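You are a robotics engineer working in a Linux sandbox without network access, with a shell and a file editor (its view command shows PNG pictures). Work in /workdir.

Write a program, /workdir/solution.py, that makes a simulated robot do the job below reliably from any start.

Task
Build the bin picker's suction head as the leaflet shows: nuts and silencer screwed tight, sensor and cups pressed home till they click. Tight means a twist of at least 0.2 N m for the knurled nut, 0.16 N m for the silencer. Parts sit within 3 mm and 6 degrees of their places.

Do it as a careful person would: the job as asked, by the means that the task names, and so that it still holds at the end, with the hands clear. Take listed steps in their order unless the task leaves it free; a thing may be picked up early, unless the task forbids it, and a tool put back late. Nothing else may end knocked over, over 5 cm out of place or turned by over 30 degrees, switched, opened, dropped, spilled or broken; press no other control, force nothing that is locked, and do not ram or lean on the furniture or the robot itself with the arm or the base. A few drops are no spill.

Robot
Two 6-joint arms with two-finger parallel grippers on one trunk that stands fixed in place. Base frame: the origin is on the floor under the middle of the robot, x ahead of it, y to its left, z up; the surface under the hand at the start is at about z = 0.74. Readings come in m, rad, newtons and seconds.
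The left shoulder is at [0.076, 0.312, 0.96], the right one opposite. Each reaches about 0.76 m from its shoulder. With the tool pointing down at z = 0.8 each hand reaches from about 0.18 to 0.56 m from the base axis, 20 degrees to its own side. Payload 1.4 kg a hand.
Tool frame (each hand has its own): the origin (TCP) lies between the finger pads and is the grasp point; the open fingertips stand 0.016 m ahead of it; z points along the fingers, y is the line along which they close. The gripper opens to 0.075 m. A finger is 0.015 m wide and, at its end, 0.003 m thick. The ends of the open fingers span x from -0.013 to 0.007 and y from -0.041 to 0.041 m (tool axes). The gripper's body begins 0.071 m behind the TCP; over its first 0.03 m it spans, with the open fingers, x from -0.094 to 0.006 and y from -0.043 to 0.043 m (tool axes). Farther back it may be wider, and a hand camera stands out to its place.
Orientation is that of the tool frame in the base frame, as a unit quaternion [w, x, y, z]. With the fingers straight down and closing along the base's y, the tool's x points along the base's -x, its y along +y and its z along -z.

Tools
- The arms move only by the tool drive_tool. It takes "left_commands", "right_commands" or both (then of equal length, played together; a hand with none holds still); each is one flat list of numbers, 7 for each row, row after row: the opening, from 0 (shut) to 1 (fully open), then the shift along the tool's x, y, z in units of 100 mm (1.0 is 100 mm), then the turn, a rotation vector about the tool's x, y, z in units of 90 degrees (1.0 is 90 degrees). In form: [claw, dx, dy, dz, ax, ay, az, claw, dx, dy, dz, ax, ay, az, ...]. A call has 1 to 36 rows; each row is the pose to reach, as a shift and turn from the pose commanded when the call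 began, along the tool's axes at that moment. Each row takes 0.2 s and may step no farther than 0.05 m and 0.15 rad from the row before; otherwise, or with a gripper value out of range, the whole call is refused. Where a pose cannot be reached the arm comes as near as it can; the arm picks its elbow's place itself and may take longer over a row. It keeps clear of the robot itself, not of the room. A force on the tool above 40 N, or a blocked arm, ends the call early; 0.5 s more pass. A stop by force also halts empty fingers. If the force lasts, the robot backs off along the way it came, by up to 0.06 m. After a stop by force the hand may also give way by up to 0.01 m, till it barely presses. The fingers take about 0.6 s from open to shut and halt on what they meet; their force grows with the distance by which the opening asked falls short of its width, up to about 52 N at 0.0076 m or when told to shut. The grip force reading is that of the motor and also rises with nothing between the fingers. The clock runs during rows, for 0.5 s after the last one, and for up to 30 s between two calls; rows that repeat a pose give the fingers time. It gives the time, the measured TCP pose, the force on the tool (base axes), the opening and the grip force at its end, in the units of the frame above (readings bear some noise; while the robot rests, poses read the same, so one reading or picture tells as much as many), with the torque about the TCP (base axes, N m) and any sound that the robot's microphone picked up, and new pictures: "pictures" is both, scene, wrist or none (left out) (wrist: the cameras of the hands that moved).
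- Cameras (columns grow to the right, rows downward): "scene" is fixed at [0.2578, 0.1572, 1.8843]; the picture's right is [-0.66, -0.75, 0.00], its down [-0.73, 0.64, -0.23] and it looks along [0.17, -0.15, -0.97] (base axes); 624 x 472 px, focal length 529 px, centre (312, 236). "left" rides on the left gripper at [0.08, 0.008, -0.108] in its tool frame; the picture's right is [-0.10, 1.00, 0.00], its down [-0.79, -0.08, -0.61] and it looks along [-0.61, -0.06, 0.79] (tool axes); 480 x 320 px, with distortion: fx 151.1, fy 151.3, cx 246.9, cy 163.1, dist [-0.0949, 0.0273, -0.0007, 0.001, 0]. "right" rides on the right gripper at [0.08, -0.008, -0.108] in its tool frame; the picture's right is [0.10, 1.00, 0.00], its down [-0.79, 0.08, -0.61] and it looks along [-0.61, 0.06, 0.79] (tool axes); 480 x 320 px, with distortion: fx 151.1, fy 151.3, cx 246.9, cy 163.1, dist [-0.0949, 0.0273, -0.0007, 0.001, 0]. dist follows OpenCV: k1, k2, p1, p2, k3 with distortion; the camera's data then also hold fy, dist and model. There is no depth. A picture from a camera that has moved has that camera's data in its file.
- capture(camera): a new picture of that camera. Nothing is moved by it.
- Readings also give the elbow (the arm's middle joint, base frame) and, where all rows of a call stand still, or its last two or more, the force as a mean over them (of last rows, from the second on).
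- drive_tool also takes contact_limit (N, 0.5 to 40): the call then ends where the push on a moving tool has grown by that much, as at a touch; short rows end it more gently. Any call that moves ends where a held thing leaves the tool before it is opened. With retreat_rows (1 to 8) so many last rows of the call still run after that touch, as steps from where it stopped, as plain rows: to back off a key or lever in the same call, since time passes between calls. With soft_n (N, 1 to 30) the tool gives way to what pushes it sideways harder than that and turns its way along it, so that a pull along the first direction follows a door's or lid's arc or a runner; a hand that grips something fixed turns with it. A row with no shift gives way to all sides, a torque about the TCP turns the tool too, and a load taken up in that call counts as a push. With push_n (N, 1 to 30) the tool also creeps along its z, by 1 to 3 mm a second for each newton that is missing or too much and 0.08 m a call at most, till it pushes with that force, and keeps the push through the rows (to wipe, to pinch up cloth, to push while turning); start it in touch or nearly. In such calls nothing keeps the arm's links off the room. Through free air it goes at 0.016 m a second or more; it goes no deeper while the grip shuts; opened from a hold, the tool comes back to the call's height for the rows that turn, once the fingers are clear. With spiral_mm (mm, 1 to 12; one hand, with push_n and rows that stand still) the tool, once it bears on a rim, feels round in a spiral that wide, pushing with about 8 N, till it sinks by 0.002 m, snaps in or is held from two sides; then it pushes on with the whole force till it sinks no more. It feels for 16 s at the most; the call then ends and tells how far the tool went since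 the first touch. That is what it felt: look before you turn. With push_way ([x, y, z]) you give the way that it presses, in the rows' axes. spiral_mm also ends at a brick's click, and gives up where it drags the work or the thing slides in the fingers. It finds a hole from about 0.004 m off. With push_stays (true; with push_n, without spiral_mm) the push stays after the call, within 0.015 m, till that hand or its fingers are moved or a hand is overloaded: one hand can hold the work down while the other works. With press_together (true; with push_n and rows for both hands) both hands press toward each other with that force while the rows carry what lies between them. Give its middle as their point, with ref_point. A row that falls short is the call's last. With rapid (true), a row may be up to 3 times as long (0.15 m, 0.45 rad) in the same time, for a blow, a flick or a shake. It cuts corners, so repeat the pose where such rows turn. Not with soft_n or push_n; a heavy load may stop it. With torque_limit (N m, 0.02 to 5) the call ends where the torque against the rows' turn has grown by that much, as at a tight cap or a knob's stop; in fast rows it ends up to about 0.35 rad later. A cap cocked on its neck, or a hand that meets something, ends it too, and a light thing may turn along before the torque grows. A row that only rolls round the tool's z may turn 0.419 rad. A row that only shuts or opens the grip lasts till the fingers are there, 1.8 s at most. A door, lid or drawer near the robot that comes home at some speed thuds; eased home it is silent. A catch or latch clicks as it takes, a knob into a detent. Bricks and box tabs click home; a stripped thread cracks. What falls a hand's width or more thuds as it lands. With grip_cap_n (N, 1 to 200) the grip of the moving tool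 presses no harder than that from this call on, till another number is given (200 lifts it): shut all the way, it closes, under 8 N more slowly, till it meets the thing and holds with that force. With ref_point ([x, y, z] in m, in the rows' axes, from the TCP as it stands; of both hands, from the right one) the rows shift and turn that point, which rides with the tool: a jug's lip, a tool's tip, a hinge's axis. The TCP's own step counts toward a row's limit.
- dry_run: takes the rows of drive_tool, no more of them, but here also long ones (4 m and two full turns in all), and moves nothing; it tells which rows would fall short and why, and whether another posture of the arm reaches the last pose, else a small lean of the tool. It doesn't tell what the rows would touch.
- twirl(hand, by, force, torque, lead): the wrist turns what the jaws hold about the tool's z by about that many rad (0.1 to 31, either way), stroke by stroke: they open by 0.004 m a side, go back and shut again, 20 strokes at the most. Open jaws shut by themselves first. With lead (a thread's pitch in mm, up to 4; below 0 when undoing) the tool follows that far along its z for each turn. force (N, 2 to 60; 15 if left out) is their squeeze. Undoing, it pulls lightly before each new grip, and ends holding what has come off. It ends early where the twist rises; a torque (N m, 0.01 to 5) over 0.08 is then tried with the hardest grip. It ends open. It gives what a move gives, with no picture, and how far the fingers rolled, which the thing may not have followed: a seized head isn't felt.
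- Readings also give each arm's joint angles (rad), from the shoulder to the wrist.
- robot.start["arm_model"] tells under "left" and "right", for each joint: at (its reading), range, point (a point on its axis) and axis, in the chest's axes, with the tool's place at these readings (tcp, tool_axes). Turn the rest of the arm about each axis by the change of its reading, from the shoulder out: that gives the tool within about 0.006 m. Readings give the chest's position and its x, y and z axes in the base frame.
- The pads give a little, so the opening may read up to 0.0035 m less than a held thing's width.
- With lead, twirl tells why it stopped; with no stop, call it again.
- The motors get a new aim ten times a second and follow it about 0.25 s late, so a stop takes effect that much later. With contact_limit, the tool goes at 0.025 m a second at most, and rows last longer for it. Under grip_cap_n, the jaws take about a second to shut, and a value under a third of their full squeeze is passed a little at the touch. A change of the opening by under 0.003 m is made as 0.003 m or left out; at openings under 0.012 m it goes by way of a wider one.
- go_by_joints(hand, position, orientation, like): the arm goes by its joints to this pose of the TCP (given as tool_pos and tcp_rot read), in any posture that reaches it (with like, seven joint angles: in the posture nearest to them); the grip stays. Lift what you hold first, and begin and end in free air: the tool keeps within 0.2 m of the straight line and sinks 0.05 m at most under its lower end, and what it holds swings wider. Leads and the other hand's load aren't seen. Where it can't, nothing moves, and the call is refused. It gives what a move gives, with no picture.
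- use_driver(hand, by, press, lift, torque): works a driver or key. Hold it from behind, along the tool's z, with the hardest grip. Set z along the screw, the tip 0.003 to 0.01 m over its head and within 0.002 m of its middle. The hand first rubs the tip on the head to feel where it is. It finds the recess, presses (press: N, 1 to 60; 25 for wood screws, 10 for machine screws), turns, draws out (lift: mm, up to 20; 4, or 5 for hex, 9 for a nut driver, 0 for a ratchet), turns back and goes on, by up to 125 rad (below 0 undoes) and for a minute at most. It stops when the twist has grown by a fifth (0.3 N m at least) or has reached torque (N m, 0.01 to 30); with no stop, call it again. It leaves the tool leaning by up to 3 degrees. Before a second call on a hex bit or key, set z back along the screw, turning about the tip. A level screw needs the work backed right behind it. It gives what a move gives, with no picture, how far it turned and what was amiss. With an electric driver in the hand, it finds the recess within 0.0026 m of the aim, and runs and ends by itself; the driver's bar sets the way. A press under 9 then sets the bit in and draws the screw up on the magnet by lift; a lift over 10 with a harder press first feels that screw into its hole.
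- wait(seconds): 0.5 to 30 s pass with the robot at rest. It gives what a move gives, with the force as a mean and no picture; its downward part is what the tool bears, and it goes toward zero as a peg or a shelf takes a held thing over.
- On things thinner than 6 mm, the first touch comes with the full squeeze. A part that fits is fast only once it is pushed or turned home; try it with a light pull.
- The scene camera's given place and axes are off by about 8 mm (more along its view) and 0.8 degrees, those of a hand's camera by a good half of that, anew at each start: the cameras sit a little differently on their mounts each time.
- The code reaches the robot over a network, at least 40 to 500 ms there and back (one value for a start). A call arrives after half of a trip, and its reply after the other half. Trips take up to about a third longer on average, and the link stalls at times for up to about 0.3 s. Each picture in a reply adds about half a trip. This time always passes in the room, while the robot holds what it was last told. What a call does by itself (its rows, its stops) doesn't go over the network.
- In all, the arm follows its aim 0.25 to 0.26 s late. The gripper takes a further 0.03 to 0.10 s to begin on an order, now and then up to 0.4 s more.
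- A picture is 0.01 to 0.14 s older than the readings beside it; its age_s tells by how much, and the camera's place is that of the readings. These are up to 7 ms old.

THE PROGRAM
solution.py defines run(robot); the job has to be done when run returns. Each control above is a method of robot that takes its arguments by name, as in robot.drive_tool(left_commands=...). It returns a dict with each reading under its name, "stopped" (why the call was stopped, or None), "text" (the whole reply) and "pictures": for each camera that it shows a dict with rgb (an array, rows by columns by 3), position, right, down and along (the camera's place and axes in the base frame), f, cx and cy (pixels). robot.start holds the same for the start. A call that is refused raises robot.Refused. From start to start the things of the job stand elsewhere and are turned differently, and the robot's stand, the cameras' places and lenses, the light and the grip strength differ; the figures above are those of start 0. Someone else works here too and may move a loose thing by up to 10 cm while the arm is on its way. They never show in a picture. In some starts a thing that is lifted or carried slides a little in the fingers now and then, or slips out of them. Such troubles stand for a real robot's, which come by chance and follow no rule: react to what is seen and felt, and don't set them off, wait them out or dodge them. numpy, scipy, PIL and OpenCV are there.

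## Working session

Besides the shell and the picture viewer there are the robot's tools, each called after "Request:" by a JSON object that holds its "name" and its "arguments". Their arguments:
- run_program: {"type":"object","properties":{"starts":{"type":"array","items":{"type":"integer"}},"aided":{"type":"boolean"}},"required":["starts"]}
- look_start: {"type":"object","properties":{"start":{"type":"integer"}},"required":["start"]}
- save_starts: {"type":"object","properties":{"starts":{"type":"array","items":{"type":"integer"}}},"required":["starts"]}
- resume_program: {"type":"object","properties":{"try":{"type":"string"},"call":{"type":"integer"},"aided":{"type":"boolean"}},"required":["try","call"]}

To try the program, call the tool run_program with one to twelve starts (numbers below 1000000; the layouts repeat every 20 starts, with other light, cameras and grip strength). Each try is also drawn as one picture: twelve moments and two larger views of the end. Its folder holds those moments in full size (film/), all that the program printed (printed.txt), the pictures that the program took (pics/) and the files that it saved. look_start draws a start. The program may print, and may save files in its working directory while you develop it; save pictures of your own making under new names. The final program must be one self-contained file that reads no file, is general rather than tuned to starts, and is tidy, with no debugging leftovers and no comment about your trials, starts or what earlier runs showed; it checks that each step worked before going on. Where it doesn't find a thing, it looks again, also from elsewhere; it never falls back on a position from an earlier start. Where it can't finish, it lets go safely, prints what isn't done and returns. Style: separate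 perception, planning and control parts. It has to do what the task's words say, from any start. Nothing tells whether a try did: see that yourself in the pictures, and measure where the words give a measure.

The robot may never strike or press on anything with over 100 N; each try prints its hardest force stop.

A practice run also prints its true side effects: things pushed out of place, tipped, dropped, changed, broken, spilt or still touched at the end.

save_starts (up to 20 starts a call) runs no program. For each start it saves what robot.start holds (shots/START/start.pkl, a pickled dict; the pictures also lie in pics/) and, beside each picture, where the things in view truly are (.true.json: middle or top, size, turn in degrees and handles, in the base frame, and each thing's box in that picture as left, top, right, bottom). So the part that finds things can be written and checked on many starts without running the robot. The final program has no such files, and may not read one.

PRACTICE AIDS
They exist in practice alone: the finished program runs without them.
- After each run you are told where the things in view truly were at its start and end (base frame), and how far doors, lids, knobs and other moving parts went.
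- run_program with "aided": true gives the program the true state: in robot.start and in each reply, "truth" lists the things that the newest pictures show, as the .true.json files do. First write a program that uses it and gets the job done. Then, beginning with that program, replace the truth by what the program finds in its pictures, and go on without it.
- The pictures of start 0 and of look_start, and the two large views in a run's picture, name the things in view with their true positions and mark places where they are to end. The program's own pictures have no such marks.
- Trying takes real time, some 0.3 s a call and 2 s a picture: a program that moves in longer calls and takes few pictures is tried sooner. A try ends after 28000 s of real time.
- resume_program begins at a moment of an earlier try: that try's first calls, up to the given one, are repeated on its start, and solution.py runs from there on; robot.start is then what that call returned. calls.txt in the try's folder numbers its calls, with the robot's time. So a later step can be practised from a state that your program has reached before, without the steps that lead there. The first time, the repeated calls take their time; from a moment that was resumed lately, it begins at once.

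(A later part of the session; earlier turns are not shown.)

```bash
cd /workdir; sed -n 1,330p src/g_job.py
```

```text
# ======================================================================================
# The job
# ======================================================================================

class Part:
    """How a kind of thing is held and fitted.

    The jaws pinch it at a height over its foot, where it has a width, with a squeeze under which it may give.
    Its foot meets the hole or pin at the height mouth on the manifold, is led in by depth and ends at the
    height seat. A screwed thing is tight at the twist (N m).
    """

    def __init__(self, pinch, width, squeeze, weight, mouth=None, depth=None, seat=None, finish=None, twist=0.0, give=0.0):
        self.pinch, self.width, self.squeeze, self.weight, self.give = pinch, width, squeeze, weight, give
        self.mouth, self.depth, self.seat, self.finish, self.twist = mouth, depth, seat, finish, twist

    def fills(self, opening):
        return -4.2 - self.give < opening - self.width < 1.8


PARTS = {
    'nozzle': Part(36, 13, 200, 0.3, PORT_TOP, 6, DECK - 16, 'drop'),
    'filter': Part(24, 18, 25, 0.0, DECK, 5, DECK - 16, 'drop'),
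    'gasket': Part(-1, 19, 200, 0.5, STUD_TOP, 19, DECK, 'drop'),
    'plate': Part(22.5, 49, 200, 2.5, STUD_TOP, 26, DECK + 4, 'drop'),
    'nut': Part(13, 28, 200, 0.2, STUD_TOP, 2, DECK + 20, 'screw', 0.2),
    'silencer': Part(31, 32, 200, 0.2, PORT_TOP, 1.2, DECK, 'screw', 0.16),
    'sensor': Part(40, 18, 200, 0.3, DECK, 5, DECK - 16, 'press'),
    'small cup': Part(32, 27, 25, 0.0, DECK + 34, 5, DECK + 24, 'press', give=11),
    'large cup': Part(32, 36, 25, 0.0, DECK + 34, 5, DECK + 24, 'press', give=14),
}
PITCH = 1.25
LEAFLET = [('nozzle', PORT), *[('filter', y) for y in POCKETS[::-1]], ('gasket', 0), ('plate', 0),
           *[('nut', y) for y in STUDS[::-1]], ('silencer', PORT), ('sensor', SOCKET),
           ('small cup', -20), ('small cup', 20), ('large cup', -60), ('large cup', 60)]
# Where a thing is tried in turn, along the hand's heading and across it, from where its hole should be.
PECKS = ((0, 0), (0, 0), (1.3, 0), (-1.3, 0), (2.6, 0), (-2.6, 0), (0.6, 1.1), (-0.6, -1.1), (-0.6, 1.1), (0.6, -1.1),
         (3.9, 0), (-3.9, 0), (2, 1.1), (-2, -1.1), (-2, 1.1), (2, -1.1))
# Places to look from with the left hand (the right one mirrors them): x, y, and heading, lean and roll in degrees.
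STATIONS = ((435, 100, -20, 18), (450, 320, 0, 18))
MORE_STATIONS = ((685, 210, -8, 40, 75), (545, 160, -25, 30), (340, 140, -20, 0), (400, 440, 20, 15))


class Way:
    """A plan for one hand to move a thing: how it is held, the cost, the grasp, and the lean and headings at the far end."""

    def __init__(self, hand, part, cost, grasp, lean=None, headings=None):
        self.hand, self.part, self.cost, self.grasp, self.lean, self.headings = hand, part, cost, grasp, lean, headings

    @property
    def heading(self):
        return None if self.headings is None else np.mean(self.headings)


class Job:
    EASY = 9.0      # the cost up to which a plan is taken without weighing others
    HARD = 120.0    # the cost beyond which it is not tried

    def __init__(self, robot):
        self.robot = robot
        self.hands = [Hand(robot, 'left'), Hand(robot, 'right')]
        self.bench = Bench()
        self.to_do = list(LEAFLET)

    def on_manifold(self, y, z):
        return self.bench.one('manifold').T @ pose((0, y, z))

    def other_hand(self, hand):
        return self.hands[hand is self.hands[0]]

    def hand_near(self, place):
        return min(self.hands, key=lambda hand: norm(hand.arm.base - place))

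    # ---- moving ----------------------------------------------------------------------

    def station(self, hand, x, y, heading, lean, roll=0):
        side = np.sign(hand.arm.base[1])
        axes = tool_axes(side * heading * DEG, lean * DEG) @ rot(UP * side * roll * DEG)
        return within_reach(hand.arm, pose((x, side * y, TABLE + 210), axes))

    def park(self, hand):
        goal = self.station(hand, 340, 420, 10, 15)
        if norm(hand.true[:3, 3] - goal[:3, 3]) > 50:
            self.move(hand, goal, picture=False)

    def move(self, hand, goal, opening=None, picture=True):
        """Up, over the things and down to the goal."""
        points = hand_points(opening or hand.width, hand.load, hand.grip)
        start = within_reach(hand.arm, shifted(hand.true, UP * 16 * (hand.true[2, 3] < TABLE + 150)), 0.03)
        way = route(hand.arm, start, goal, points, self.bench.others(hand.load))
        legs = [Leg(T, opening=opening, step=25 if hand.load else 45) for T in way[:-1]]
        hand.travel([Leg(start, step=8), *legs, Leg(goal, opening=opening, step=20, rest=1)], picture)

    def go(self, hand, goal, opening=None):
        self.park(self.other_hand(hand))
        self.move(hand, goal, opening)

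    def settle(self, hand, goal, look, within, tries):
        """Moves to the goal (a function, as looks refine it) till the camera shows the hand there."""
        for _ in range(tries):
            hand.travel([Leg(goal(), step=6, rest=1)], picture=True)
            look()
            off = difference(hand.true, goal())
            if norm(off[:2]) < within[0] and abs(off[2]) < within[1] and norm(off[3:]) < 1.2 * DEG:
                return

    # ---- looking ---------------------------------------------------------------------

    def survey(self):
        """Calibrates both hand cameras and maps the bench."""
        views, pictures = {}, {}
        for hand in self.hands:
            self.move(hand, self.station(hand, 340, 420, 10, 15), Hand.FULL)
            hand.gain = table_gain([hand.view((0,) * 6)])
            pictures[hand] = [hand.picture]
            hand.mount = fit_mount(pictures[hand], hand.mount, hand.width, hand.gain)
        for stations in (STATIONS, MORE_STATIONS):
            for hand in self.hands:
                for station in stations:
                    self.go(hand, self.station(hand, *station))
                    views[hand.view((8, 8, 8, 0.05, 0.05, 0.05))] = hand
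                    pictures[hand].append(hand.picture)
                hand.mount = fit_mount(pictures[hand], hand.mount, hand.width, hand.gain)
            placed = self.bench.survey(list(views))
            if self.bench.mapped():
                break
        else:
            raise Trouble('the manifold, the rack and the tray are not all to be seen')
        for view in placed:
            views[view].seen_at(view)
        self.search()

    def search(self, place=None):
        """Looks from one station after another, first over the place, till nothing is missing."""
        stations = [(hand, self.station(hand, *station)) for station in (*MORE_STATIONS[:1], *STATIONS, *MORE_STATIONS[1:])
                    for hand in self.hands]
        if place is not None:
            hand = self.hand_near(place)
            stations.sort(key=lambda pair: norm(pair[1][:3, 3] - place))
            for rank, swing in ((0, 0), (2, 50), (3, -50)):
                heading = hand.arm.bearing(place) + swing * DEG
                over = pose(np.r_[place[:2], TABLE + 170] - rot(UP * heading)[:, 0] * 40, tool_axes(heading, 20 * DEG))
                stations.insert(rank, (hand, within_reach(hand.arm, over)))
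        for _ in range(2):
            views = []
            for hand, T in stations:
                if self.bench.missing():
                    self.go(hand, T, Hand.FULL)
                    if self.bench.look(hand):
                        views = views[-2:] + [self.bench.last_view]
                        self.bench.seek(views)
            if not self.bench.missing():
                return
            self.bench.suspect_fall(place)
        raise Trouble(f"the {' and the '.join(self.bench.missing())} cannot be found")

    def lose(self, thing, why):
        self.bench.things.remove(thing)
        self.bench.phantoms += [thing] * thing.fallen
        raise Lost(f'the {thing.kind} {why}', thing.place)

    def sight(self, hand, thing, doubt):
        """Locates a resting thing afresh. Returns how well it showed; one that is hidden is taken on trust."""
        if self.bench.hides(hand, thing):
            return float(bool(self.bench.look(hand)))
        floor = thing.place[2]
        shown = self.bench.look(hand, {thing: (doubt, doubt, 0.8, 0, 0, doubt * (0.006 * thing.long + 0.06 * thing.fallen))}).get(thing, 0)
        thing.T = shifted(thing.T, UP * (floor - thing.place[2]))
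        return shown

    def look_with_load(self, hand):
        """Locates the hand, and its load, which may have slid in the fingers."""
        self.bench.look(hand)
        doubt = (2, 0.3, 2, 0.02, 0.04, 0.02) if hand.load.long else (0.2, 0.2, 1.5, 0, 0.005, 0)
        shown, grip = self.bench.inspect_load(hand, doubt)
        for slide in (3, 6, 9, -3) if shown < 0.8 else ():
            other = self.bench.inspect_load(hand, doubt, slide)
            if other[0] > shown + 0.05:
                shown, grip = other
        if shown < 0.3:
            other = self.bench.inspect_load(hand, (3, 0.5, 6, 0.02, 0.15, 0.02), reaches=(12, 8, 5, 3, 2, 1.5))
            if other[0] > 0.65:
                shown, grip = other
        if shown > 0.3:
            hand.grip = grip
            hand.put(hand.true)
        return shown

    # ---- choosing a way --------------------------------------------------------------

    def plan_way(self, hand, thing, foot, screwed=False):
        part, obstacles = PARTS[thing.kind], self.bench.others(thing)
        if thing.long:
            obstacles = [other for other in obstacles if other.kind != 'filter']
            return Way(hand, part, *plan_long_transfer(hand.arm, thing, foot, UP * part.pinch, part.width + 16, obstacles))
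        source, target = thing.place + UP * part.pinch, foot[:3, 3] + UP * part.pinch
        if screwed:
            return Way(hand, part, *plan_screwing(hand.arm, source, target, part.width + 13, obstacles))
        return Way(hand, part, *plan_transfer(hand.arm, source, target, (part.width + 13, part.width + 8), obstacles))

    def plan_way_up(self, hand, thing):
        """A way to take a fallen thing about its middle, or a cup by its bellows."""
        part = PARTS[thing.kind]
        level = 24 if thing.kind in CUPS else thing.height / 2
        over_floor = thing.radius if thing.axis[2] > -0.9 else thing.height - level
        place = carry(thing.T, (0, 0, level)) + UP * max(LOWEST_PINCH - over_floor, 0)
        cost, grasp = plan_tipping_grasp(hand.arm, thing, place, (part.width + 13, thing.height + 13), self.bench.others(thing))
        width = thing.height + 1 if abs(grasp[:3, 1] @ thing.axis) > 0.7 else part.width
        return Way(hand, Part(level, width, part.squeeze, part.weight, give=part.give + 2), cost, grasp)

    def best_way(self, thing, foot, screwed=False):
        return min((self.plan_way(hand, thing, foot, screwed) for hand in self.hands), key=lambda way: way.cost)

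    def free_spot(self, thing):
        """A clear place on the table that both hands reach."""
        def cost(spot):
            crowding = sum(max(90 - span_to(other, spot), 0) for other in self.bench.others(thing))
            return norm(spot[:2] - (400, 0)) + 4 * crowding
        return pose(min((np.array([x, y, TABLE]) for x in range(340, 470, 15) for y in range(-150, 151, 15)), key=cost))

    # ---- taking and leaving ----------------------------------------------------------

    def approach(self, way, thing):
        """Brings the open jaws round the thing."""
        if way.cost > self.HARD:
            raise Trouble(f'the {thing.kind} is out of reach')
        hand, relative = way.hand, inverse(thing.T) @ way.grasp
        self.go(hand, shifted(way.grasp, UP * 30), way.part.width + (16 if thing.long else 13))
        shown = 0 if thing.long else self.sight(hand, thing, 1.2)
        if shown < 0.5:
            shown = self.sight(hand, thing, 4)
        if self.bench.rests_otherwise(hand, thing, shown):
            raise Trouble(f'the {thing.kind} rests otherwise than it seemed')
        if shown < 0.3:
            self.lose(thing, 'is not where it was')
        self.settle(hand, lambda: thing.T @ relative, lambda: self.sight(hand, thing, 0.6), (1.7, 1.8), 4)

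    def pick(self, way, thing):
        hand, part = way.hand, way.part
        self.approach(way, thing)
        hand.follow([Leg(opening=0, rest=3)], picture=True, grip_cap_n=part.squeeze)
        self.sight(hand, thing, 2 if thing.long else 0.5)
        if not part.fills(hand.width):
            if self.bench.hides(hand, thing) or (thing.fallen and hand.width < 6):
                self.lose(thing, 'is not between the jaws')
            raise Trouble(f'the jaws closed to {hand.width:.0f} mm on the {thing.kind}')
        grip = inverse(hand.true) @ thing.T
        pinch, axis = carry(grip, (0, 0, part.pinch)), grip[:3, 2]
        squared = axis * ([0, 1, 0] if abs(axis[1]) > 0.7 else [1, 0, 1])
        hand.hold(thing, twisted(grip, np.r_[0, -pinch[1], 0, np.cross(axis, squared)], pinch), part.weight)
        thing.rest = thing.T

    def holding_at(self, hand, foot, heading=None):
        """The tool's pose that puts the load's foot at a pose; a round load may be turned to the heading."""
        T = foot @ inverse(hand.grip)
        return T if heading is None else turned(T, wrap(heading - yaw_of(T)), foot[:3, 3])

    def release(self, hand, room):
        """Eases off, opens the jaws and lifts the hand clear."""
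        width = max(hand.width, PARTS[hand.load.kind].width - 1.5) if hand.load else hand.width
        hand.let_go()
        hand.follow([Leg(hand.true, step=15, rest=1), Leg(opening=width + room, rest=2),
                     Leg(shifted(hand.true, UP * 28), step=10, rest=1)], picture=True)

    def set_down(self, hand, foot, heading):
        thing = hand.load
        self.go(hand, self.holding_at(hand, shifted(foot, UP * 20), heading))
        self.look_with_load(hand)
        self.settle(hand, lambda: self.holding_at(hand, shifted(foot, UP * 6), heading), lambda: self.look_with_load(hand), (3, 3), 2)
        hand.follow([Leg(self.holding_at(hand, foot, heading), -UP, step=2.5, rest=1)])
        self.leave_at(hand, foot, 16 if thing.long else 20)

    def leave_at(self, hand, foot, room):
        thing = hand.load
        thing.T = foot
        self.release(hand, room)
        if self.sight(hand, thing, 4) < 0.3:
            self.lose(thing, 'does not stand where it was set down')

    def lay_down(self, hand):
        """Puts a fallen load on the table with the hand leaning back till the load stands, or lies ready for that."""
        thing, axis = hand.load, hand.grip[:3, 2]
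        _, lean = plan_tipping(axis)
        spot, heading = plan_tipping_spot(hand.arm, self.other_hand(hand).arm, thing.place, axis, lean, hand.width + 14,
                                          self.bench.others(thing))
        sunk = -self.bench.clearance(Thing(thing.kind, pinching(spot, heading, lean) @ hand.grip, True))
        place = spot + UP * max(sunk, LOWEST_PINCH)
        sweep = [Leg(pinching(place + UP * 38, heading, part)) for part in np.linspace(LEAN_FORWARD, lean, 7)]
        self.go(hand, sweep[0].goal)
        self.bench.look(hand)
        hand.travel([*sweep[1:], Leg(pinching(place + UP * 10, heading, lean), step=6, rest=1)])
        hand.follow([Leg(pinching(place, heading, lean), -2 * UP, step=2.5, rest=1)])
        self.release(hand, 14)
        self.bench.let_settle(thing)
        hand.travel([*sweep[::-1], Leg(rest=1)], picture=True)
        self.bench.rests_otherwise(hand, thing, self.sight(hand, thing, 4))

    def stand_up(self, thing):
        for _ in range(4):
            if thing.kind in REVERSIBLE and thing.axis[0] > 0:
                thing.T = thing.T @ pose((0, 0, thing.height), rot([np.pi, 0, 0]))
            way = min((self.plan_way_up(hand, thing) for hand in self.hands), key=lambda way: way.cost)
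            self.pick(way, thing)
            self.lay_down(way.hand)
            if not thing.fallen:
                return
        raise Trouble(f'the {thing.kind} does not stand up')

    def draw_out(self, thing, heading, foot):
        """Reaches over the manifold, looking on the way down, and slides the thing along the table to the foot."""
        def plan():
            return Way(hand, part, *plan_reach_over(hand.arm, thing.place + UP * part.pinch, heading, opening, obstacles))

        def above(height):
            return within_reach(hand.arm, shifted(plan().grasp, UP * height), 0.08)

        hand, part = self.hand_near(thing.place), PARTS[thing.kind]
        opening, obstacles = part.width + 13, self.bench.others(thing)
        self.go(hand, above(95), opening)
        self.bench.look(hand)
        self.settle(hand, lambda: above(65), lambda: self.bench.look(hand), (4, 4), 2)
        self.pick(plan(), thing)
        hand.follow([Leg(shifted(hand.true, foot[:3, 3] + UP - thing.place), step=5, rest=1)], picture=True)
        self.bench.look(hand)
        self.leave_at(hand, pose(np.r_[thing.place[:2], TABLE]), 10)

    def clear_behind(self):
        """Brings out what stands behind the manifold, before more parts on it bar the way."""
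        manifold = self.bench.one('manifold').T
        across = manifold if manifold[0, 0] > 0 else turned(manifold, np.pi, manifold[:3, 3])
```

```bash
cd /workdir; sed -n 330,600p src/g_job.py
```

```text
        across = manifold if manifold[0, 0] > 0 else turned(manifold, np.pi, manifold[:3, 3])
        for thing in [thing for thing in self.bench.things if not (thing.long or thing.fitted or thing.fallen)]:
            x, y, _ = carry(inverse(across), thing.place)
            if x > 25 and abs(y) < 192:
                spot = self.free_spot(thing)
                way = self.best_way(thing, spot)
                if way.cost < self.EASY:
                    self.pick(way, thing)
                    self.set_down(way.hand, spot, way.heading)
                elif x < 75:
                    self.draw_out(thing, yaw_of(across), across @ pose((x, np.copysign(205, y), 0)))

    def fetch(self, thing, foot, screwed):
        """Takes the thing with a hand that can bring it to the foot; the other hand may first move it nearer."""
        if thing.fallen:
            self.stand_up(thing)
        way = self.best_way(thing, foot, screwed)
        if way.cost > self.EASY and not thing.long:
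            spot = self.free_spot(thing)
            first, start = self.best_way(thing, spot), thing.T
            thing.T = spot
            second, thing.T = self.best_way(thing, foot, screwed), start
            if max(first.cost, second.cost) < way.cost - 3:
                self.pick(first, thing)
                self.set_down(first.hand, spot, first.heading)
                way = self.best_way(thing, foot, screwed)
        self.pick(way, thing)
        return way

    # ---- fitting ---------------------------------------------------------------------

    def enter(self, hand, mouth, heading, wanted):
        """Brings the load's foot depth below the mouth (a pose) of its hole or pin, pecking till it finds it."""
        def at(height):
            return self.holding_at(hand, shifted(mouth, UP * height + aside), heading)

        def sunk():
            self.look_with_load(hand)
            return mouth[2, 3] - hand.load.place[2]

        aside, push = np.zeros(3), -UP * (2 if hand.load.long else 2.5)
        self.go(hand, at(20))
        self.look_with_load(hand)
        for along, across in PECKS:
            aside = rot(UP * yaw_of(hand.true)) @ (along, across, 0)
            self.settle(hand, lambda: at(6), lambda: self.look_with_load(hand), (1.05, 4), 4)
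            hand.follow([Leg(at(-1), step=2.5), Leg(at(-2), push, step=4, rest=1)], picture=True)
            reached, depth = sunk(), min(wanted, 10)
            if min(1.2, depth / 2) < reached < depth - 1:
                hand.follow([Leg(at(-depth), push, step=4, rest=1)], picture=True)
                reached = sunk()
            if reached > min(depth - 1, 7):
                return
            hand.follow([Leg(shifted(hand.true, UP * 14), step=6)])
        raise Trouble(f'the {hand.load.kind} does not go in')

    def lower(self, hand, mouth, depth):
        """Lowers a long load along its pins, no farther than leaves the fingers room to open."""
        def at(depth):
            return self.holding_at(hand, shifted(mouth, -UP * depth))

        points, others = np.r_[gripper_points(hand.width), gripper_points(hand.width + 14)], self.bench.others(hand.load)
        while gaps(carry(at(depth), points), near(others, mouth[:3, 3], 100)).min() < 7:
            depth -= 0.5
        self.settle(hand, lambda: at(depth), lambda: self.look_with_load(hand), (4, 1.8), 3)

    def press_home(self, hand, seat, heading):
        """Gives the held thing short pushes, each firmer than the last, till it clicks."""
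        clicks, T = hand.clicks, self.holding_at(hand, seat, heading)
        push = 0.15 * rot(UP * yaw_of(T))[:, 0] - UP
        for force in (20, 23, 26, 29):
            ease_off = Leg(T, 2 * push, step=25, rest=1)
            try:
                hand.follow([Leg(T, 3 * push, step=8), Leg(T, force * push, step=25, rest=1), ease_off], picture=True)
            except Stopped:
                hand.follow([ease_off], picture=True)
            self.bench.look(hand)
            if hand.clicks > clicks:
                return
        raise Trouble(f'the {hand.load.kind} does not click home')

    def start_thread(self, way, seat):
        """Gives the held thing, which stands on its thread, a first turn, from which on it counts as fitted."""
        hand, thing = way.hand, way.hand.load
        place = np.r_[seat[:2, 3], carry(hand.true, PINCH)[2]]
        hand.follow(turning(place, way.lean, way.heading, way.headings[1], -UP * 2.5), picture=True, grip_cap_n=35)
        self.bench.look(hand)
        hand.let_go()
        thing.T, thing.fitted = pose(np.r_[seat[:2, 3], thing.place[2]]), True

    def screw_down(self, way, thing, seat):
        """Turns the thing between the jaws stroke by stroke till it is tight."""
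        hand, part, (first, last) = way.hand, way.part, way.headings
        place = seat[:3, 3] + UP * (part.pinch + 1)

        def go_back(heading, look):
            hand.follow([Leg(hand.true), Leg(opening=part.width + 11, rest=1),
                         *turning(place, way.lean, yaw_of(hand.true), heading)], picture=look)
            if look:
                self.bench.look(hand, {thing: (0, 0, 3, 0, 0, 0)})

        drags = []
        for stroke in range(45):
            go_back(first, stroke % 4 == 0)
            # Fingers that turn on round a seated thing roll off it, so near the seat they turn in pieces.
            pieces = 1 if thing.place[2] > seat[2, 3] + 2.2 else int(np.ceil((first - last) / (15 * DEG)))
            headings, legs = np.linspace(first, last, pieces + 1), [Leg(opening=0, rest=3)]
            for start, end in zip(headings, headings[1:]):
                hand.follow(legs + turning(place, way.lean, start, end, -UP * 2 * (stroke < 5)), grip_cap_n=35)
                if not part.fills(hand.width):
                    self.lose(thing, 'has come off its thread')
                thing.T = shifted(thing.T, -UP * min(PITCH * (start - end) / (2 * np.pi), thing.place[2] - seat[2, 3]))
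                legs, drags = [], drags + [hand.moment[2]]
                drag = max(np.median(drags), 0) if len(drags) > 2 else 0.05
                if hand.moment[2] > drag + 0.12:
                    go_back(way.heading + 20 * DEG, True)
                    if self.tighten(way, place, drag, part):
                        return
                    break
        raise Trouble(f'the {thing.kind} does not get tight')

    def tighten(self, way, place, drag, part):
        """Turns on in small steps with the hardest grip. Returns whether the twist beyond the drag is enough."""
        hand, wanted, twists, headings = way.hand, part.twist, [], way.heading + np.arange(20, -21, -4) * DEG
        hand.follow([Leg(opening=0, rest=3)], grip_cap_n=200)
        for start, end in zip(headings, headings[1:]):
            hand.follow(turning(place, way.lean, start, end))
            twists.append(hand.moment[2] - drag)
            if twists[-1] > wanted + 0.15 or (len(twists) > 2 and min(twists[-3:]) > wanted + 0.05):
                return part.fills(hand.width)
        return False

    def check_seat(self, hand, thing, seat):
        """Makes sure from the picture that the thing which the hand has just left sits at its seat."""
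        doubt = (0.6, 0.6, 3, 0.01, 0.01, 0.005) if thing.long else (0.4, 0.4, 3, 0, 0, 0)
        shown = []
        for rise in (0, 35):
            if rise:
                hand.follow([Leg(within_reach(hand.arm, shifted(hand.true, UP * rise)), step=20, rest=1)], picture=True)
            thing.T = seat
            shown.append(self.bench.look(hand, {thing: doubt}).get(thing, 0) > 0.4)
            if shown[-1] and thing.place[2] < seat[2, 3] + 2.2:
                thing.T, thing.fitted = pose(np.r_[thing.place[:2], seat[2, 3]], rot(UP * yaw_of(thing.T))), True
                return
        if all(shown) and PARTS[thing.kind].finish != 'press':
            raise Trouble(f'the {thing.kind} stands too high')
        if not thing.fitted:
            self.lose(thing, 'does not sit in its place')
        thing.T = seat

    def choose(self, kind, y):
        """The thing for a place: the one that is there already, else the one that lies on the same side."""
        there = near(self.bench.all(kind), self.on_manifold(y, DECK)[:3, 3], 8)
        places = sorted(place for other, place in self.to_do if other == kind)
        loose = sorted((thing for thing in self.bench.all(kind) if not thing.fitted), key=lambda thing: thing.place[1])
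        return there[0] if there else loose[places.index(y)]

    def fit_part(self, kind, y):
        part, thing = PARTS[kind], self.choose(kind, y)
        seat, mouth = self.on_manifold(y, part.seat), self.on_manifold(y, part.mouth)
        if thing.fitted and part.finish != 'screw':
            return
        if thing.fitted:
            way = self.best_way(thing, seat, True)
            self.approach(way, thing)
        else:
            way = self.fetch(thing, shifted(mouth, -UP * (part.depth + 1)) if part.finish == 'drop' else seat, part.finish == 'screw')
            self.enter(way.hand, mouth, way.heading, part.depth)
        hand, clicks = way.hand, way.hand.clicks
        if thing.long:
            self.lower(hand, mouth, part.depth)
        elif part.finish == 'press':
            self.press_home(hand, seat, way.heading)
            thing.fitted = True
        elif part.finish == 'screw':
            if not thing.fitted:
                self.start_thread(way, seat)
            self.screw_down(way, thing, seat)
        self.release(hand, 14 if thing.long else 10)
        if part.finish == 'press' and hand.clicks <= clicks:
            self.lose(thing, 'has popped off again')
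        self.check_seat(hand, thing, seat)

    # ---- the whole -------------------------------------------------------------------

    def free(self, hand):
        """Sets down what the hand holds. Returns the place over which it has let a thing slip, if it has."""
        thing = hand.load
        if hand.emptied:
            self.bench.things.remove(thing)
            self.bench.dropped[thing.kind] = thing.place
            hand.let_go()
            return thing.place
        if thing and not thing.fitted:
            hand.travel([Leg(within_reach(hand.arm, shifted(hand.true, UP * 25), 0.03), step=6, rest=1)])
            if thing.fallen:
                self.lay_down(hand)
            elif thing.long:
                self.set_down(hand, thing.rest, None)
            else:
                self.set_down(hand, self.free_spot(thing), yaw_of(hand.true))
        elif thing or hand.opening == 0:
            self.release(hand, 12)
        return None

    def recover(self, place=None):
        """Frees the hands and finds again what has gone astray."""
        for hand in self.hands:
            slipped = self.free(hand)
            place = place if slipped is None else slipped
        self.search(place)

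    def build(self):
        setbacks, place = 0, None
        while self.to_do:
            try:
                if not self.bench.mapped():
                    self.survey()
                elif setbacks:
                    self.recover(place)
                self.clear_behind()
                self.fit_part(*self.to_do[0])
                self.to_do.pop(0)
                setbacks = 0
            except (Trouble, self.robot.Refused) as trouble:
                setbacks, place = setbacks + 1, getattr(trouble, 'place', None)
                if setbacks > 9:
                    raise
                print(f'Trying again, as {trouble}.')

    def withdraw(self):
        """Lets go of whatever is still held and takes the hands clear."""
        for hand in self.hands:
            for step in (self.free, self.free, self.park, self.park):
                try:
                    step(hand)
                except (Trouble, self.robot.Refused) as trouble:
                    print(f'While withdrawing, {trouble}.')


def run(robot):
    job = Job(robot)
    try:
        job.build()
    except Exception as error:
        print(f'Stopped, as {error}.')
    job.withdraw()
    if job.to_do:
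        print('Not done:', ', '.join(f'{kind} at {y} mm along the manifold' for kind, y in job.to_do))
    else:
        print('The suction head is built.')
```

```bash
cd /workdir; cat src/e_planning.py; cat src/f_control.py
```

```text
# ======================================================================================
# Planning: what an arm can reach, and with which attitude the hand is clear of the things
# ======================================================================================

class Arm:
    """The arm's kinematics in its working posture (elbow up)."""
    SHOULDER, UPPER, FORE, BEND, WRIST = 20.0, 263.8, 252.2, 0.2402, 74.0
    WRIST_IN_TOOL = np.array([-44.0, 0.0, -166.3])
    STIFFNESS = np.array([75, 72, 70, 13, 10, 10]) * 1000.0     # N mm per rad
    FRICTION = np.array([2.2, 8, 6, 5, 3.5, 2]) / 1000          # rad by which each joint trails its aim

    def __init__(self, start, side):
        self.base = (np.array(start['chest position']) + np.array(start['arm_model'][side]['point'][0]) * [1, 1, 0]) * 1000
        self.drift = Drift(self)
        self.span = 513.0       # the farthest from the shoulder that the knuckle may go

    def solve(self, T):
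        """The joints' axes, a point on each, and the least angle by which they keep off their limits."""
        wrist, finger = carry(T, self.WRIST_IN_TOOL), T[:3, 2]
        out = (wrist - self.base) * [1, 1, 0]
        out /= norm(out)
        side = np.cross(UP, out)
        forward = np.cross(finger, side)
        forward /= norm(forward)
        shoulder = self.base + self.SHOULDER * out
        knuckle = wrist + self.WRIST * np.cross(forward, side)
        r, z = (knuckle - shoulder) @ out, knuckle[2] - shoulder[2]
        cosine = (r * r + z * z - self.UPPER ** 2 - self.FORE ** 2) / (2 * self.UPPER * self.FORE)
        fold = np.arccos(np.clip(cosine, -1, 1))
        lift = np.arctan2(r, z) - np.arctan2(self.FORE * np.sin(fold), self.UPPER + self.FORE * np.cos(fold))
        elbow = shoulder + self.UPPER * (np.sin(lift) * out + np.cos(lift) * UP)
        pitch = np.pi - np.arctan2(forward[2], forward @ out) - lift - fold - self.BEND
        roll = np.arctan2(T[:3, 1] @ forward, -T[:3, 0] @ forward)
        stretch = (self.span - np.hypot(r, z)) / 65
        margin = min(stretch, 2.7 - fold, 1.536 - abs(pitch), 2.06 - abs(roll), 2.05 - lift, 1.5 + lift)
        return (np.array([UP, side, side, side, forward, finger]),
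                np.array([self.base, shoulder, elbow, knuckle, wrist, wrist]), margin)

    def margin(self, T):
        return self.solve(twisted(T, -self.drift.trend(T)))[2]

    def azimuth(self, T):
        x, y, _ = carry(T, self.WRIST_IN_TOOL) - self.base
        return np.arctan2(y, x)

    def bearing(self, place):
        return np.arctan2(place[1] - self.base[1], place[0] - self.base[0])

    def jacobian(self, T):
        axes, points, _ = self.solve(T)
        return np.r_[np.cross(axes, T[:3, 3] - points).T, axes.T]

    def aim_for(self, T, before, force, point):
        """The aim that brings the soft joints from before to T and makes them exert the force at the point."""
        axes, points, _ = self.solve(T)
        motion = np.linalg.lstsq(self.jacobian(T), difference(T, before), rcond=None)[0]
        angles = (self.FRICTION * np.tanh(motion / self.FRICTION)
                  + (np.cross(point - points, force) * axes).sum(1) / self.STIFFNESS)
        for axis, pivot, angle in zip(axes[::-1], points[::-1], angles[::-1]):
            T = twisted(T, np.r_[0, 0, 0, axis * angle], pivot)
        return T


class Drift:
    """Learns, from the camera, how far the hand truly lies from where the motors read it.

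    A Gaussian process: offsets of the joints, the tool and the bench, sag under the arm's weight and the
    first joint's play, plus what nearby poses and recent looks have in common.
    """
    PLAY = 0.0045
    SPREAD = np.r_[[0.02] * 3, [0.035] * 3, [3.0] * 3, [0.03] * 3, [0.015] * 3, 0.001, [4.0] * 3]
    UNIT = np.r_[[1.0] * 3, [0.004] * 3]

    def __init__(self, arm):
        self.arm, self.looks, self.weights, self.causes = arm, [], np.zeros(0), np.zeros(len(self.SPREAD))

    def describe(self, T, lag):
        _, points, _ = self.arm.solve(T)
        J, frame = self.arm.jacobian(T), np.kron(np.eye(2), T[:3, :3])
        lever = np.linalg.norm((carry(T, (-30, 0, -110)) - points[1:4])[:, :2], axis=1) / 400
        features = np.c_[J, frame, J[:, 1:4] * lever, J[:, 0] * lag / self.PLAY * 2, np.eye(6, 3)]
        features = features * self.SPREAD / self.UNIT[:, None]
        return features, np.r_[T[:3, 3], carry(T, (0, 0, -150)), carry(T, (80, 0, 0))], J[:, 0] * lag

    @staticmethod
    def covariance(a, b, looks_apart):
        common = 1.5 ** 2 * np.exp(-0.5 * (norm(a[1] - b[1]) / 150) ** 2)
        common += 0.8 ** 2 * np.exp(-norm(a[1] - b[1]) / 60 - looks_apart / 3)
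        return a[0] @ b[0].T + common * np.eye(6)

    def learn(self, read, lag, true):
        at = self.describe(read, lag)
        self.looks = self.looks[-39:] + [(at, (difference(true, read) - at[2]) / self.UNIT)]
        K = np.block([[self.covariance(a, b, abs(i - j)) for j, (b, _) in enumerate(self.looks)]
                      for i, (a, _) in enumerate(self.looks)])
        self.weights = np.linalg.solve(K + 0.02 * np.eye(len(K)), np.concatenate([seen for _, seen in self.looks]))
        self.causes = np.vstack([at[0] for at, _ in self.looks]).T @ self.weights

    def trend(self, read):
        """The offset, roughly and quickly."""
        return self.describe(read, 0)[0] @ self.causes * self.UNIT

    def offset(self, read, lag):
        at = self.describe(read, lag)
        if not self.looks:
            return at[2]
        k = np.hstack([self.covariance(at, b, len(self.looks) - 1 - j) for j, (b, _) in enumerate(self.looks)])
        return at[2] + k @ self.weights * self.UNIT


def gaps(points, things):
    """How near the points come to the table and to each solid of the things (negative inside)."""
    found = [points[:, 2].min() - TABLE]
    for thing in things:
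        local = carry(inverse(thing.T), points)
        found += [(local @ shape.planes[:, :3].T + shape.planes[:, 3]).max(1).min()
                  for shape in thing.shapes if shape.planes is not None]
    return np.array(found)


def span_to(thing, place):
    """How far the place is from the thing's middle line, seen from above."""
    x, y, _ = (place - thing.place) @ rot(UP * yaw_of(thing.T))
    return np.hypot(x, max(abs(y) - HALF_LENGTHS.get(thing.kind, 0), 0))


def near(things, place, radius):
    return [thing for thing in things if span_to(thing, place) < radius]


PINCH = np.array([1.0, 0.0, 11.0])


def pinching(place, heading, lean):
    """The tool's pose with the middle of the fingertips' pads at the place."""
    axes = tool_axes(heading, lean)
    return pose(place - axes @ PINCH, axes)


def swing(place, lean, start, end):
    """The tool's poses on its way round the vertical through the place, from one heading to another."""
    n = max(int(np.ceil(abs(end - start) / 0.135)), 1)
    return [pinching(place, heading, lean) for heading in np.linspace(start, end, n + 1)[1:]]


def awkwardness(arm, T, points, obstacles, rise=30):
    """A cost for the hand working at T: near the joints' limits or near the obstacles it is high."""
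    margin = min(arm.margin(T), arm.margin(shifted(T, UP * rise)))
    if margin < 0.1:
        return np.inf
    gap = gaps(carry(T, points), obstacles)
    return (40 * max(0.45 - margin, 0) ** 2 + 0.1 * np.sum(np.maximum(6 - gap, 0) ** 2)
            + 20 * np.sum(np.maximum(1 - gap, 0)))


def best_heading(arm, place, lean, opening, obstacles):
    """The cost and the tool's pose of the best way to pinch at the place with this lean."""
    points, obstacles, options = gripper_points(opening), near(obstacles, place, 150), []
    for swing in np.arange(-90, 91, 10) * DEG:
        T = pinching(place, arm.bearing(place) + swing, lean)
        options.append((awkwardness(arm, T, points, obstacles) + 1.5 * swing ** 2, T))
    return min(options, key=lambda option: option[0])


def plan_transfer(arm, source, target, openings, obstacles):
    """The cost, the tool's pose for taking a round thing, and the lean and heading for leaving it upright."""
    options = []
    for lean in np.arange(15, 55, 3) * DEG:
        (a, A), (b, B) = (best_heading(arm, place, lean, opening, obstacles)
                          for place, opening in zip((source, target), openings))
        options.append((a + b + 4 * lean ** 2, A, lean, [yaw_of(B)]))
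    return min(options, key=lambda option: option[0])


def plan_reach_over(arm, place, heading, opening, obstacles):
    """The cost and the tool's pose for pinching close behind an obstacle, at full stretch and with the pads' near edges."""
    points, obstacles, options = gripper_points(opening), near(obstacles, place, 150), []
    for lean in np.arange(10, 31) * DEG:
        for beyond in range(10):
            T = pinching(place + rot(UP * heading)[:, 0] * beyond, heading, lean)
            tight = max(1 - gaps(carry(T, points), obstacles).min(), 0)
            options.append((beyond + 10 * tight ** 2 + 100 * max(0.17 - arm.margin(T), 0), T))
    return min(options, key=lambda option: option[0])


def plan_strokes(arm, place, lean, opening, obstacles):
    """The cost, and the first and last heading, of clockwise strokes about the vertical through the place."""
    points, obstacles = gripper_points(opening), near(obstacles, place, 150)
    headings = arm.bearing(place) + np.arange(70, -71, -10) * DEG
    costs = [awkwardness(arm, pinching(place, heading, lean), points, obstacles) for heading in headings]
    return min((max(costs[i:i + n + 1]) + 25 / n + 0.02 * abs(i + n / 2 - 7), headings[i], headings[i + n])
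               for n in range(3, 11) for i in range(len(headings) - n))


def plan_screwing(arm, source, target, opening, obstacles):
    """The cost, the tool's pose for taking a round thing, and the lean and headings for screwing it down."""
    options = []
    for lean in np.arange(18, 49, 3) * DEG:
        (a, grasp), (b, *headings) = (plan(arm, place, lean, opening, obstacles)
                                      for plan, place in ((best_heading, source), (plan_strokes, target)))
        options.append((a + b + 4 * lean ** 2, grasp, lean, headings))
    return min(options, key=lambda option: option[0])


def plan_long_transfer(arm, thing, target, spot, opening, obstacles):
    """The cost and the tool's pose for pinching a long thing lengthwise, with the fingertips' corners at a spot on it."""
    options, points = [], gripper_points(opening)
    for lean in np.arange(20, 61, 2.5) * DEG:
        axes = tool_axes(0, lean)
        relative = pose(spot - axes @ (FINGER_FRONT, 0, 16), axes)
        cost = sum(awkwardness(arm, T @ relative, points, near(obstacles, T[:3, 3], 250), 45) for T in (thing.T, target))
        options.append((cost + 2 * lean ** 2, thing.T @ relative))
    return min(options, key=lambda option: option[0])


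LEAN_FORWARD, LEAN_BACK = 48 * DEG, -36 * DEG     # the most that the hand can lean close over the table
LOWEST_PINCH = 9.5                                # the height at which the fingertips then just clear it


def plan_tipping(axis):
    """The cost and the lean for laying down a thing whose axis points so in the tool frame.

    It is stood on its foot if it can be, else laid flat, with its foot ahead if it can be.
    """
    options = []
    for lean in np.linspace(LEAN_BACK, LEAN_FORWARD, 29):
        x, _, z = tool_axes(0, lean) @ axis
        options.append((20 * np.arccos(min(z, 1)) if z > np.cos(15 * DEG) else 12 + 20 * abs(z) + 3 * x - lean / 2, lean))
    return min(options)


def plan_tipping_grasp(arm, thing, place, openings, obstacles):
    """The cost and the tool's pose for taking a fallen thing by its sides or, with the second opening, by its ends."""
    points, obstacles, options = [gripper_points(opening) for opening in openings], near(obstacles, place, 200), []
    x, y, z = thing.axis
    headings = ([(heading, False, 0) for heading in np.arange(-120, 121, 10) * DEG] if z < -0.9 else
                [(np.arctan2(y, x) + (turn + skew) * DEG, turn % 180 > 0, skew) for turn in (0, 90, 180, 270) for skew in (0, -15, 15)])
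    for heading, endwise, skew in headings:
        for lean in np.arange(LEAN_FORWARD, 10 * DEG, -6 * DEG):
            T = pinching(place, heading, lean)
            cost = plan_tipping(T[:3, :3].T @ rot(UP * skew * DEG) @ thing.axis)[0] + 3 * endwise + abs(skew) / 6 - 2 * np.cos(heading)
            options.append((cost + awkwardness(arm, T, points[endwise], obstacles), T))
    return min(options, key=lambda option: option[0])


def plan_tipping_spot(arm, other_arm, place, axis, lean, opening, obstacles):
    """A clear spot near the place, and a heading at which the hand can lean both ways over it.

    A thing that is laid flat there (its axis is given in the tool frame) can be taken again with its foot ahead.
    """
    def cost(arm, heading, lean):
        return min(awkwardness(arm, pinching(spot + UP * 12, heading, lean), points, around), 200) - 1.5 * np.cos(heading)

    points, side, options = gripper_points(opening), np.sign(arm.base[1]), []
    for spot in (np.array([x, side * y, TABLE]) for x in range(345, 406, 30) for y in range(0, 251, 25)):
        around, crowding = near(obstacles, spot, 200), sum(max(70 - span_to(thing, spot), 0) for thing in obstacles)
        for heading in arm.bearing(spot) + np.arange(-85, 86, 10) * DEG:
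            x, y, z = tool_axes(heading, lean) @ axis
            again = min(20, *(cost(taker, np.arctan2(-y, -x), LEAN_FORWARD) for taker in (arm, other_arm))) if z < 0.9 else 0
            options.append((cost(arm, heading, LEAN_FORWARD) + cost(arm, heading, lean) + again + crowding + norm(spot - place) / 200,
                            spot, heading))
    return min(options, key=lambda option: option[0])[1:]


def within_reach(arm, T, margin=0.2):
    """T, or the nearest pose that the arm reaches on the way to the shoulder, if need be in an easier attitude."""
    back = (arm.base - T[:3, 3]) * [1, 1, 0]
    ease = rotvec(tool_axes(arm.bearing(T[:3, 3]), 20 * DEG) @ T[:3, :3].T)
    for twist in (np.r_[200 * back / norm(back), 0, 0, 0], np.r_[60 * back / norm(back), ease]):
        for part in np.arange(40) / 40:
            trial = twisted(T, part * twist)
            if arm.margin(trial) > margin:
                return trial
    return T


def route(arm, start, goal, points, obstacles, room=18):
    """Poses that lead up from the start, over the obstacles and down to the goal."""
    way = [start] + between(start, goal, 25, 0.2)
    height = max(start[2, 3], goal[2, 3])
    if norm(difference(goal, start)[:2]) > 60:
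        height = max(height, TABLE + 55 - (points @ start[2, :3]).min())
    while height < 1000 and any(
            gaps(carry(shifted(T, UP * (height - T[2, 3])), points), near(obstacles, T[:3, 3], 220)).min() < room for T in way):
        height += 8
    over = [within_reach(arm, shifted(T, UP * (height - T[2, 3]))) for T in [start] + between(start, goal, 90, 0.28)]
    return over + [goal]


def hand_points(opening, load=None, grip=None):
    """Points on the hand and on the underside of its load, in the tool frame."""
    points = gripper_points(opening)
    if load is None:
        return points
    half = HALF_LENGTHS.get(load.kind)
    foot = ([(x, y, 0) for x in (-28, 0, 28) for y in np.linspace(-half, half, 17)] if half
            else np.r_[circle(8)[0] * 15, [(0, 0, 0)]])
    return np.r_[points, carry(grip, foot)]


# ======================================================================================
# Control: one hand, where it truly is, and how it moves
# ======================================================================================

class Leg:
    """A stretch of a move: to a true pose (None stays), pressing with a force, with the jaws at an opening."""

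    def __init__(self, goal=None, force=None, opening=None, step=45, turn=0.14, rest=0):
        self.goal, self.force, self.opening = goal, force, opening
        self.step, self.turn, self.rest = step, turn, rest


def turning(place, lean, start, end, force=None):
    """The legs that take the pinching fingers round the vertical through the place, from one heading to another."""
    return [Leg(T, force, turn=0.149) for T in swing(place, lean, start, end)] + [Leg(rest=1)]


class Hand:
    FULL = 75.0     # the jaws' widest opening
    SAG = 9.0       # how far the hand comes to rest below the pose that the robot holds as commanded

    def __init__(self, robot, side):
        self.robot, self.side = robot, side
        self.arm = Arm(robot.start, side)
        self.drift = self.arm.drift
        self.lag = 0.0                      # of the first joint's link behind its motor
        self.load, self.grip = None, None   # the held thing and its pose in the tool frame
        self.weight, self.held_width = 0.0, 0.0
        self.clicks = 0                     # things heard snapping home, less those heard popping off
        self.take(robot.start)
        self.aim, self.opening = self.read, self.width
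        self.aim_checks = 0
        self.mount = inverse(self.read) @ picture_pose(self.picture)
        self.gain = 1.0

    def take(self, reply, way=None):
        w, x, y, z = reply[self.side + '_tcp_rot']
        self.read = pose(np.array(reply[self.side + '_tool_pos']) * 1000, Rotation.from_quat([x, y, z, w]).as_matrix())
        if way is not None:
            self.lag = self.lag_after([*way, self.read])
        self.reply, self.picture = reply, reply.get('pictures', {}).get(self.side)
        self.width = reply[self.side + '_width'] * 1000
        self.force = np.array(reply.get(self.side + '_mean force', reply[self.side + '_wrist_force']))
        self.moment = np.array(reply[self.side + '_moment'])
        heard = str(reply.get('heard'))
        self.clicks += ('snap' in heard or 'click' in heard) - ('pop' in heard)
        self.put(twisted(self.read, self.drift.offset(self.read, self.lag)))

    def put(self, true):
        self.true = true
        if self.load:
            self.load.T = true @ self.grip

    def hold(self, thing, grip, weight):
        self.load, self.grip, self.weight, self.held_width = thing, grip, weight, self.width

    def let_go(self):
        self.load, self.weight = None, 0.0

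    @property
    def emptied(self):
        return self.load is not None and self.width < 0.55 * self.held_width

    def lag_after(self, readings):
        lag = self.lag
        for step in np.diff([self.arm.azimuth(T) for T in readings]):
            lag = np.clip(lag - step, -Drift.PLAY / 2, Drift.PLAY / 2)
        return lag

    def reading_for(self, goal, way=()):
        """What the motors will read when the hand truly is at the goal."""
        wanted = twisted(goal, difference(self.read, self.true))
        for _ in range(2):
            lag = self.lag_after([self.read, *way, wanted])
            wanted = twisted(wanted, difference(goal, twisted(wanted, self.drift.offset(wanted, lag))))
        return wanted

    def follow(self, legs, picture=False, **options):
        """Runs the legs in one go. Returns the reading that the last leg should end with."""
        aims, openings, way = [self.aim], [self.opening], [self.read]
        for leg in legs:
            wanted = way[-1] if leg.goal is None else self.reading_for(leg.goal, way[1:])
            point = carry(wanted @ self.grip, (0, 0, 0)) if self.load else carry(wanted, PINCH)
            aim = aims[-1] if leg.goal is None and leg.force is None else self.arm.aim_for(
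                wanted, way[-1], UP * self.weight + (0 if leg.force is None else np.array(leg.force)), point)
            rows = between(aims[-1], aim, leg.step, leg.turn) + [aim] * leg.rest
            aims, way = aims + rows, way + [wanted]
            openings += [openings[-1] if leg.opening is None else leg.opening] * len(rows)
        for first in range(1, len(aims), 36):
            rows, last = [], min(first + 36, len(aims))
            for T, opening in zip(aims[first:last], openings[first:last]):
                step = inverse(self.aim) @ T
                rows += [np.clip(opening / self.FULL, 0, 1), *(step[:3, 3] / 100), *(rotvec(step[:3, :3]) / (90 * DEG))]
            reply = self.robot.drive_tool(**{self.side + '_commands': [float(x) for x in rows]},
                                          pictures='wrist' if picture and last == len(aims) else 'none', **options)
            self.aim, self.opening = aims[last - 1], openings[last - 1]
            self.take(reply, way[:-1])
            short = 'out of reach' in reply['text']
            if short or reply['stopped']:
                self.aim, self.aim_checks = shifted(self.read, -UP * self.SAG * bool(reply['stopped'])), 0
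                self.arm.span -= 4 * short
                raise Stopped(f"the {self.side} arm was stopped: {reply['stopped'] or 'out of reach'}")
            if self.emptied:
                raise Trouble(f'the {self.load.kind} has left the {self.side} hand')
        return way[-1]

    def travel(self, legs, picture=False):
        """Follows legs that end in free air, where the reading shows how well the aim is known."""
        wanted = self.follow(legs, picture)
        self.aim_checks += 1
        self.aim = twisted(self.aim, difference(self.read, wanted) * max(1 / (self.aim_checks + 0.3), 0.25))

    def view(self, doubt):
        """The newest picture, with the gripper and its load as what hides things in it."""
        riders = [(gripper_solids(self.width), inverse(self.mount))]
        if self.load:
            riders.append((self.load.shapes, inverse(self.mount) @ self.grip))
        view = View(self.picture, self.true @ self.mount, doubt, self.true[:3, 3], self.gain, riders)
        view.reading = self.read, self.lag
        return view

    def seen_at(self, view):
        """Learns from one of its views whose pose has been fitted."""
        true = view.T @ inverse(self.mount)
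        self.drift.learn(*view.reading, true)
        self.put(true if view.picture is self.picture else twisted(self.read, self.drift.offset(self.read, self.lag)))
```

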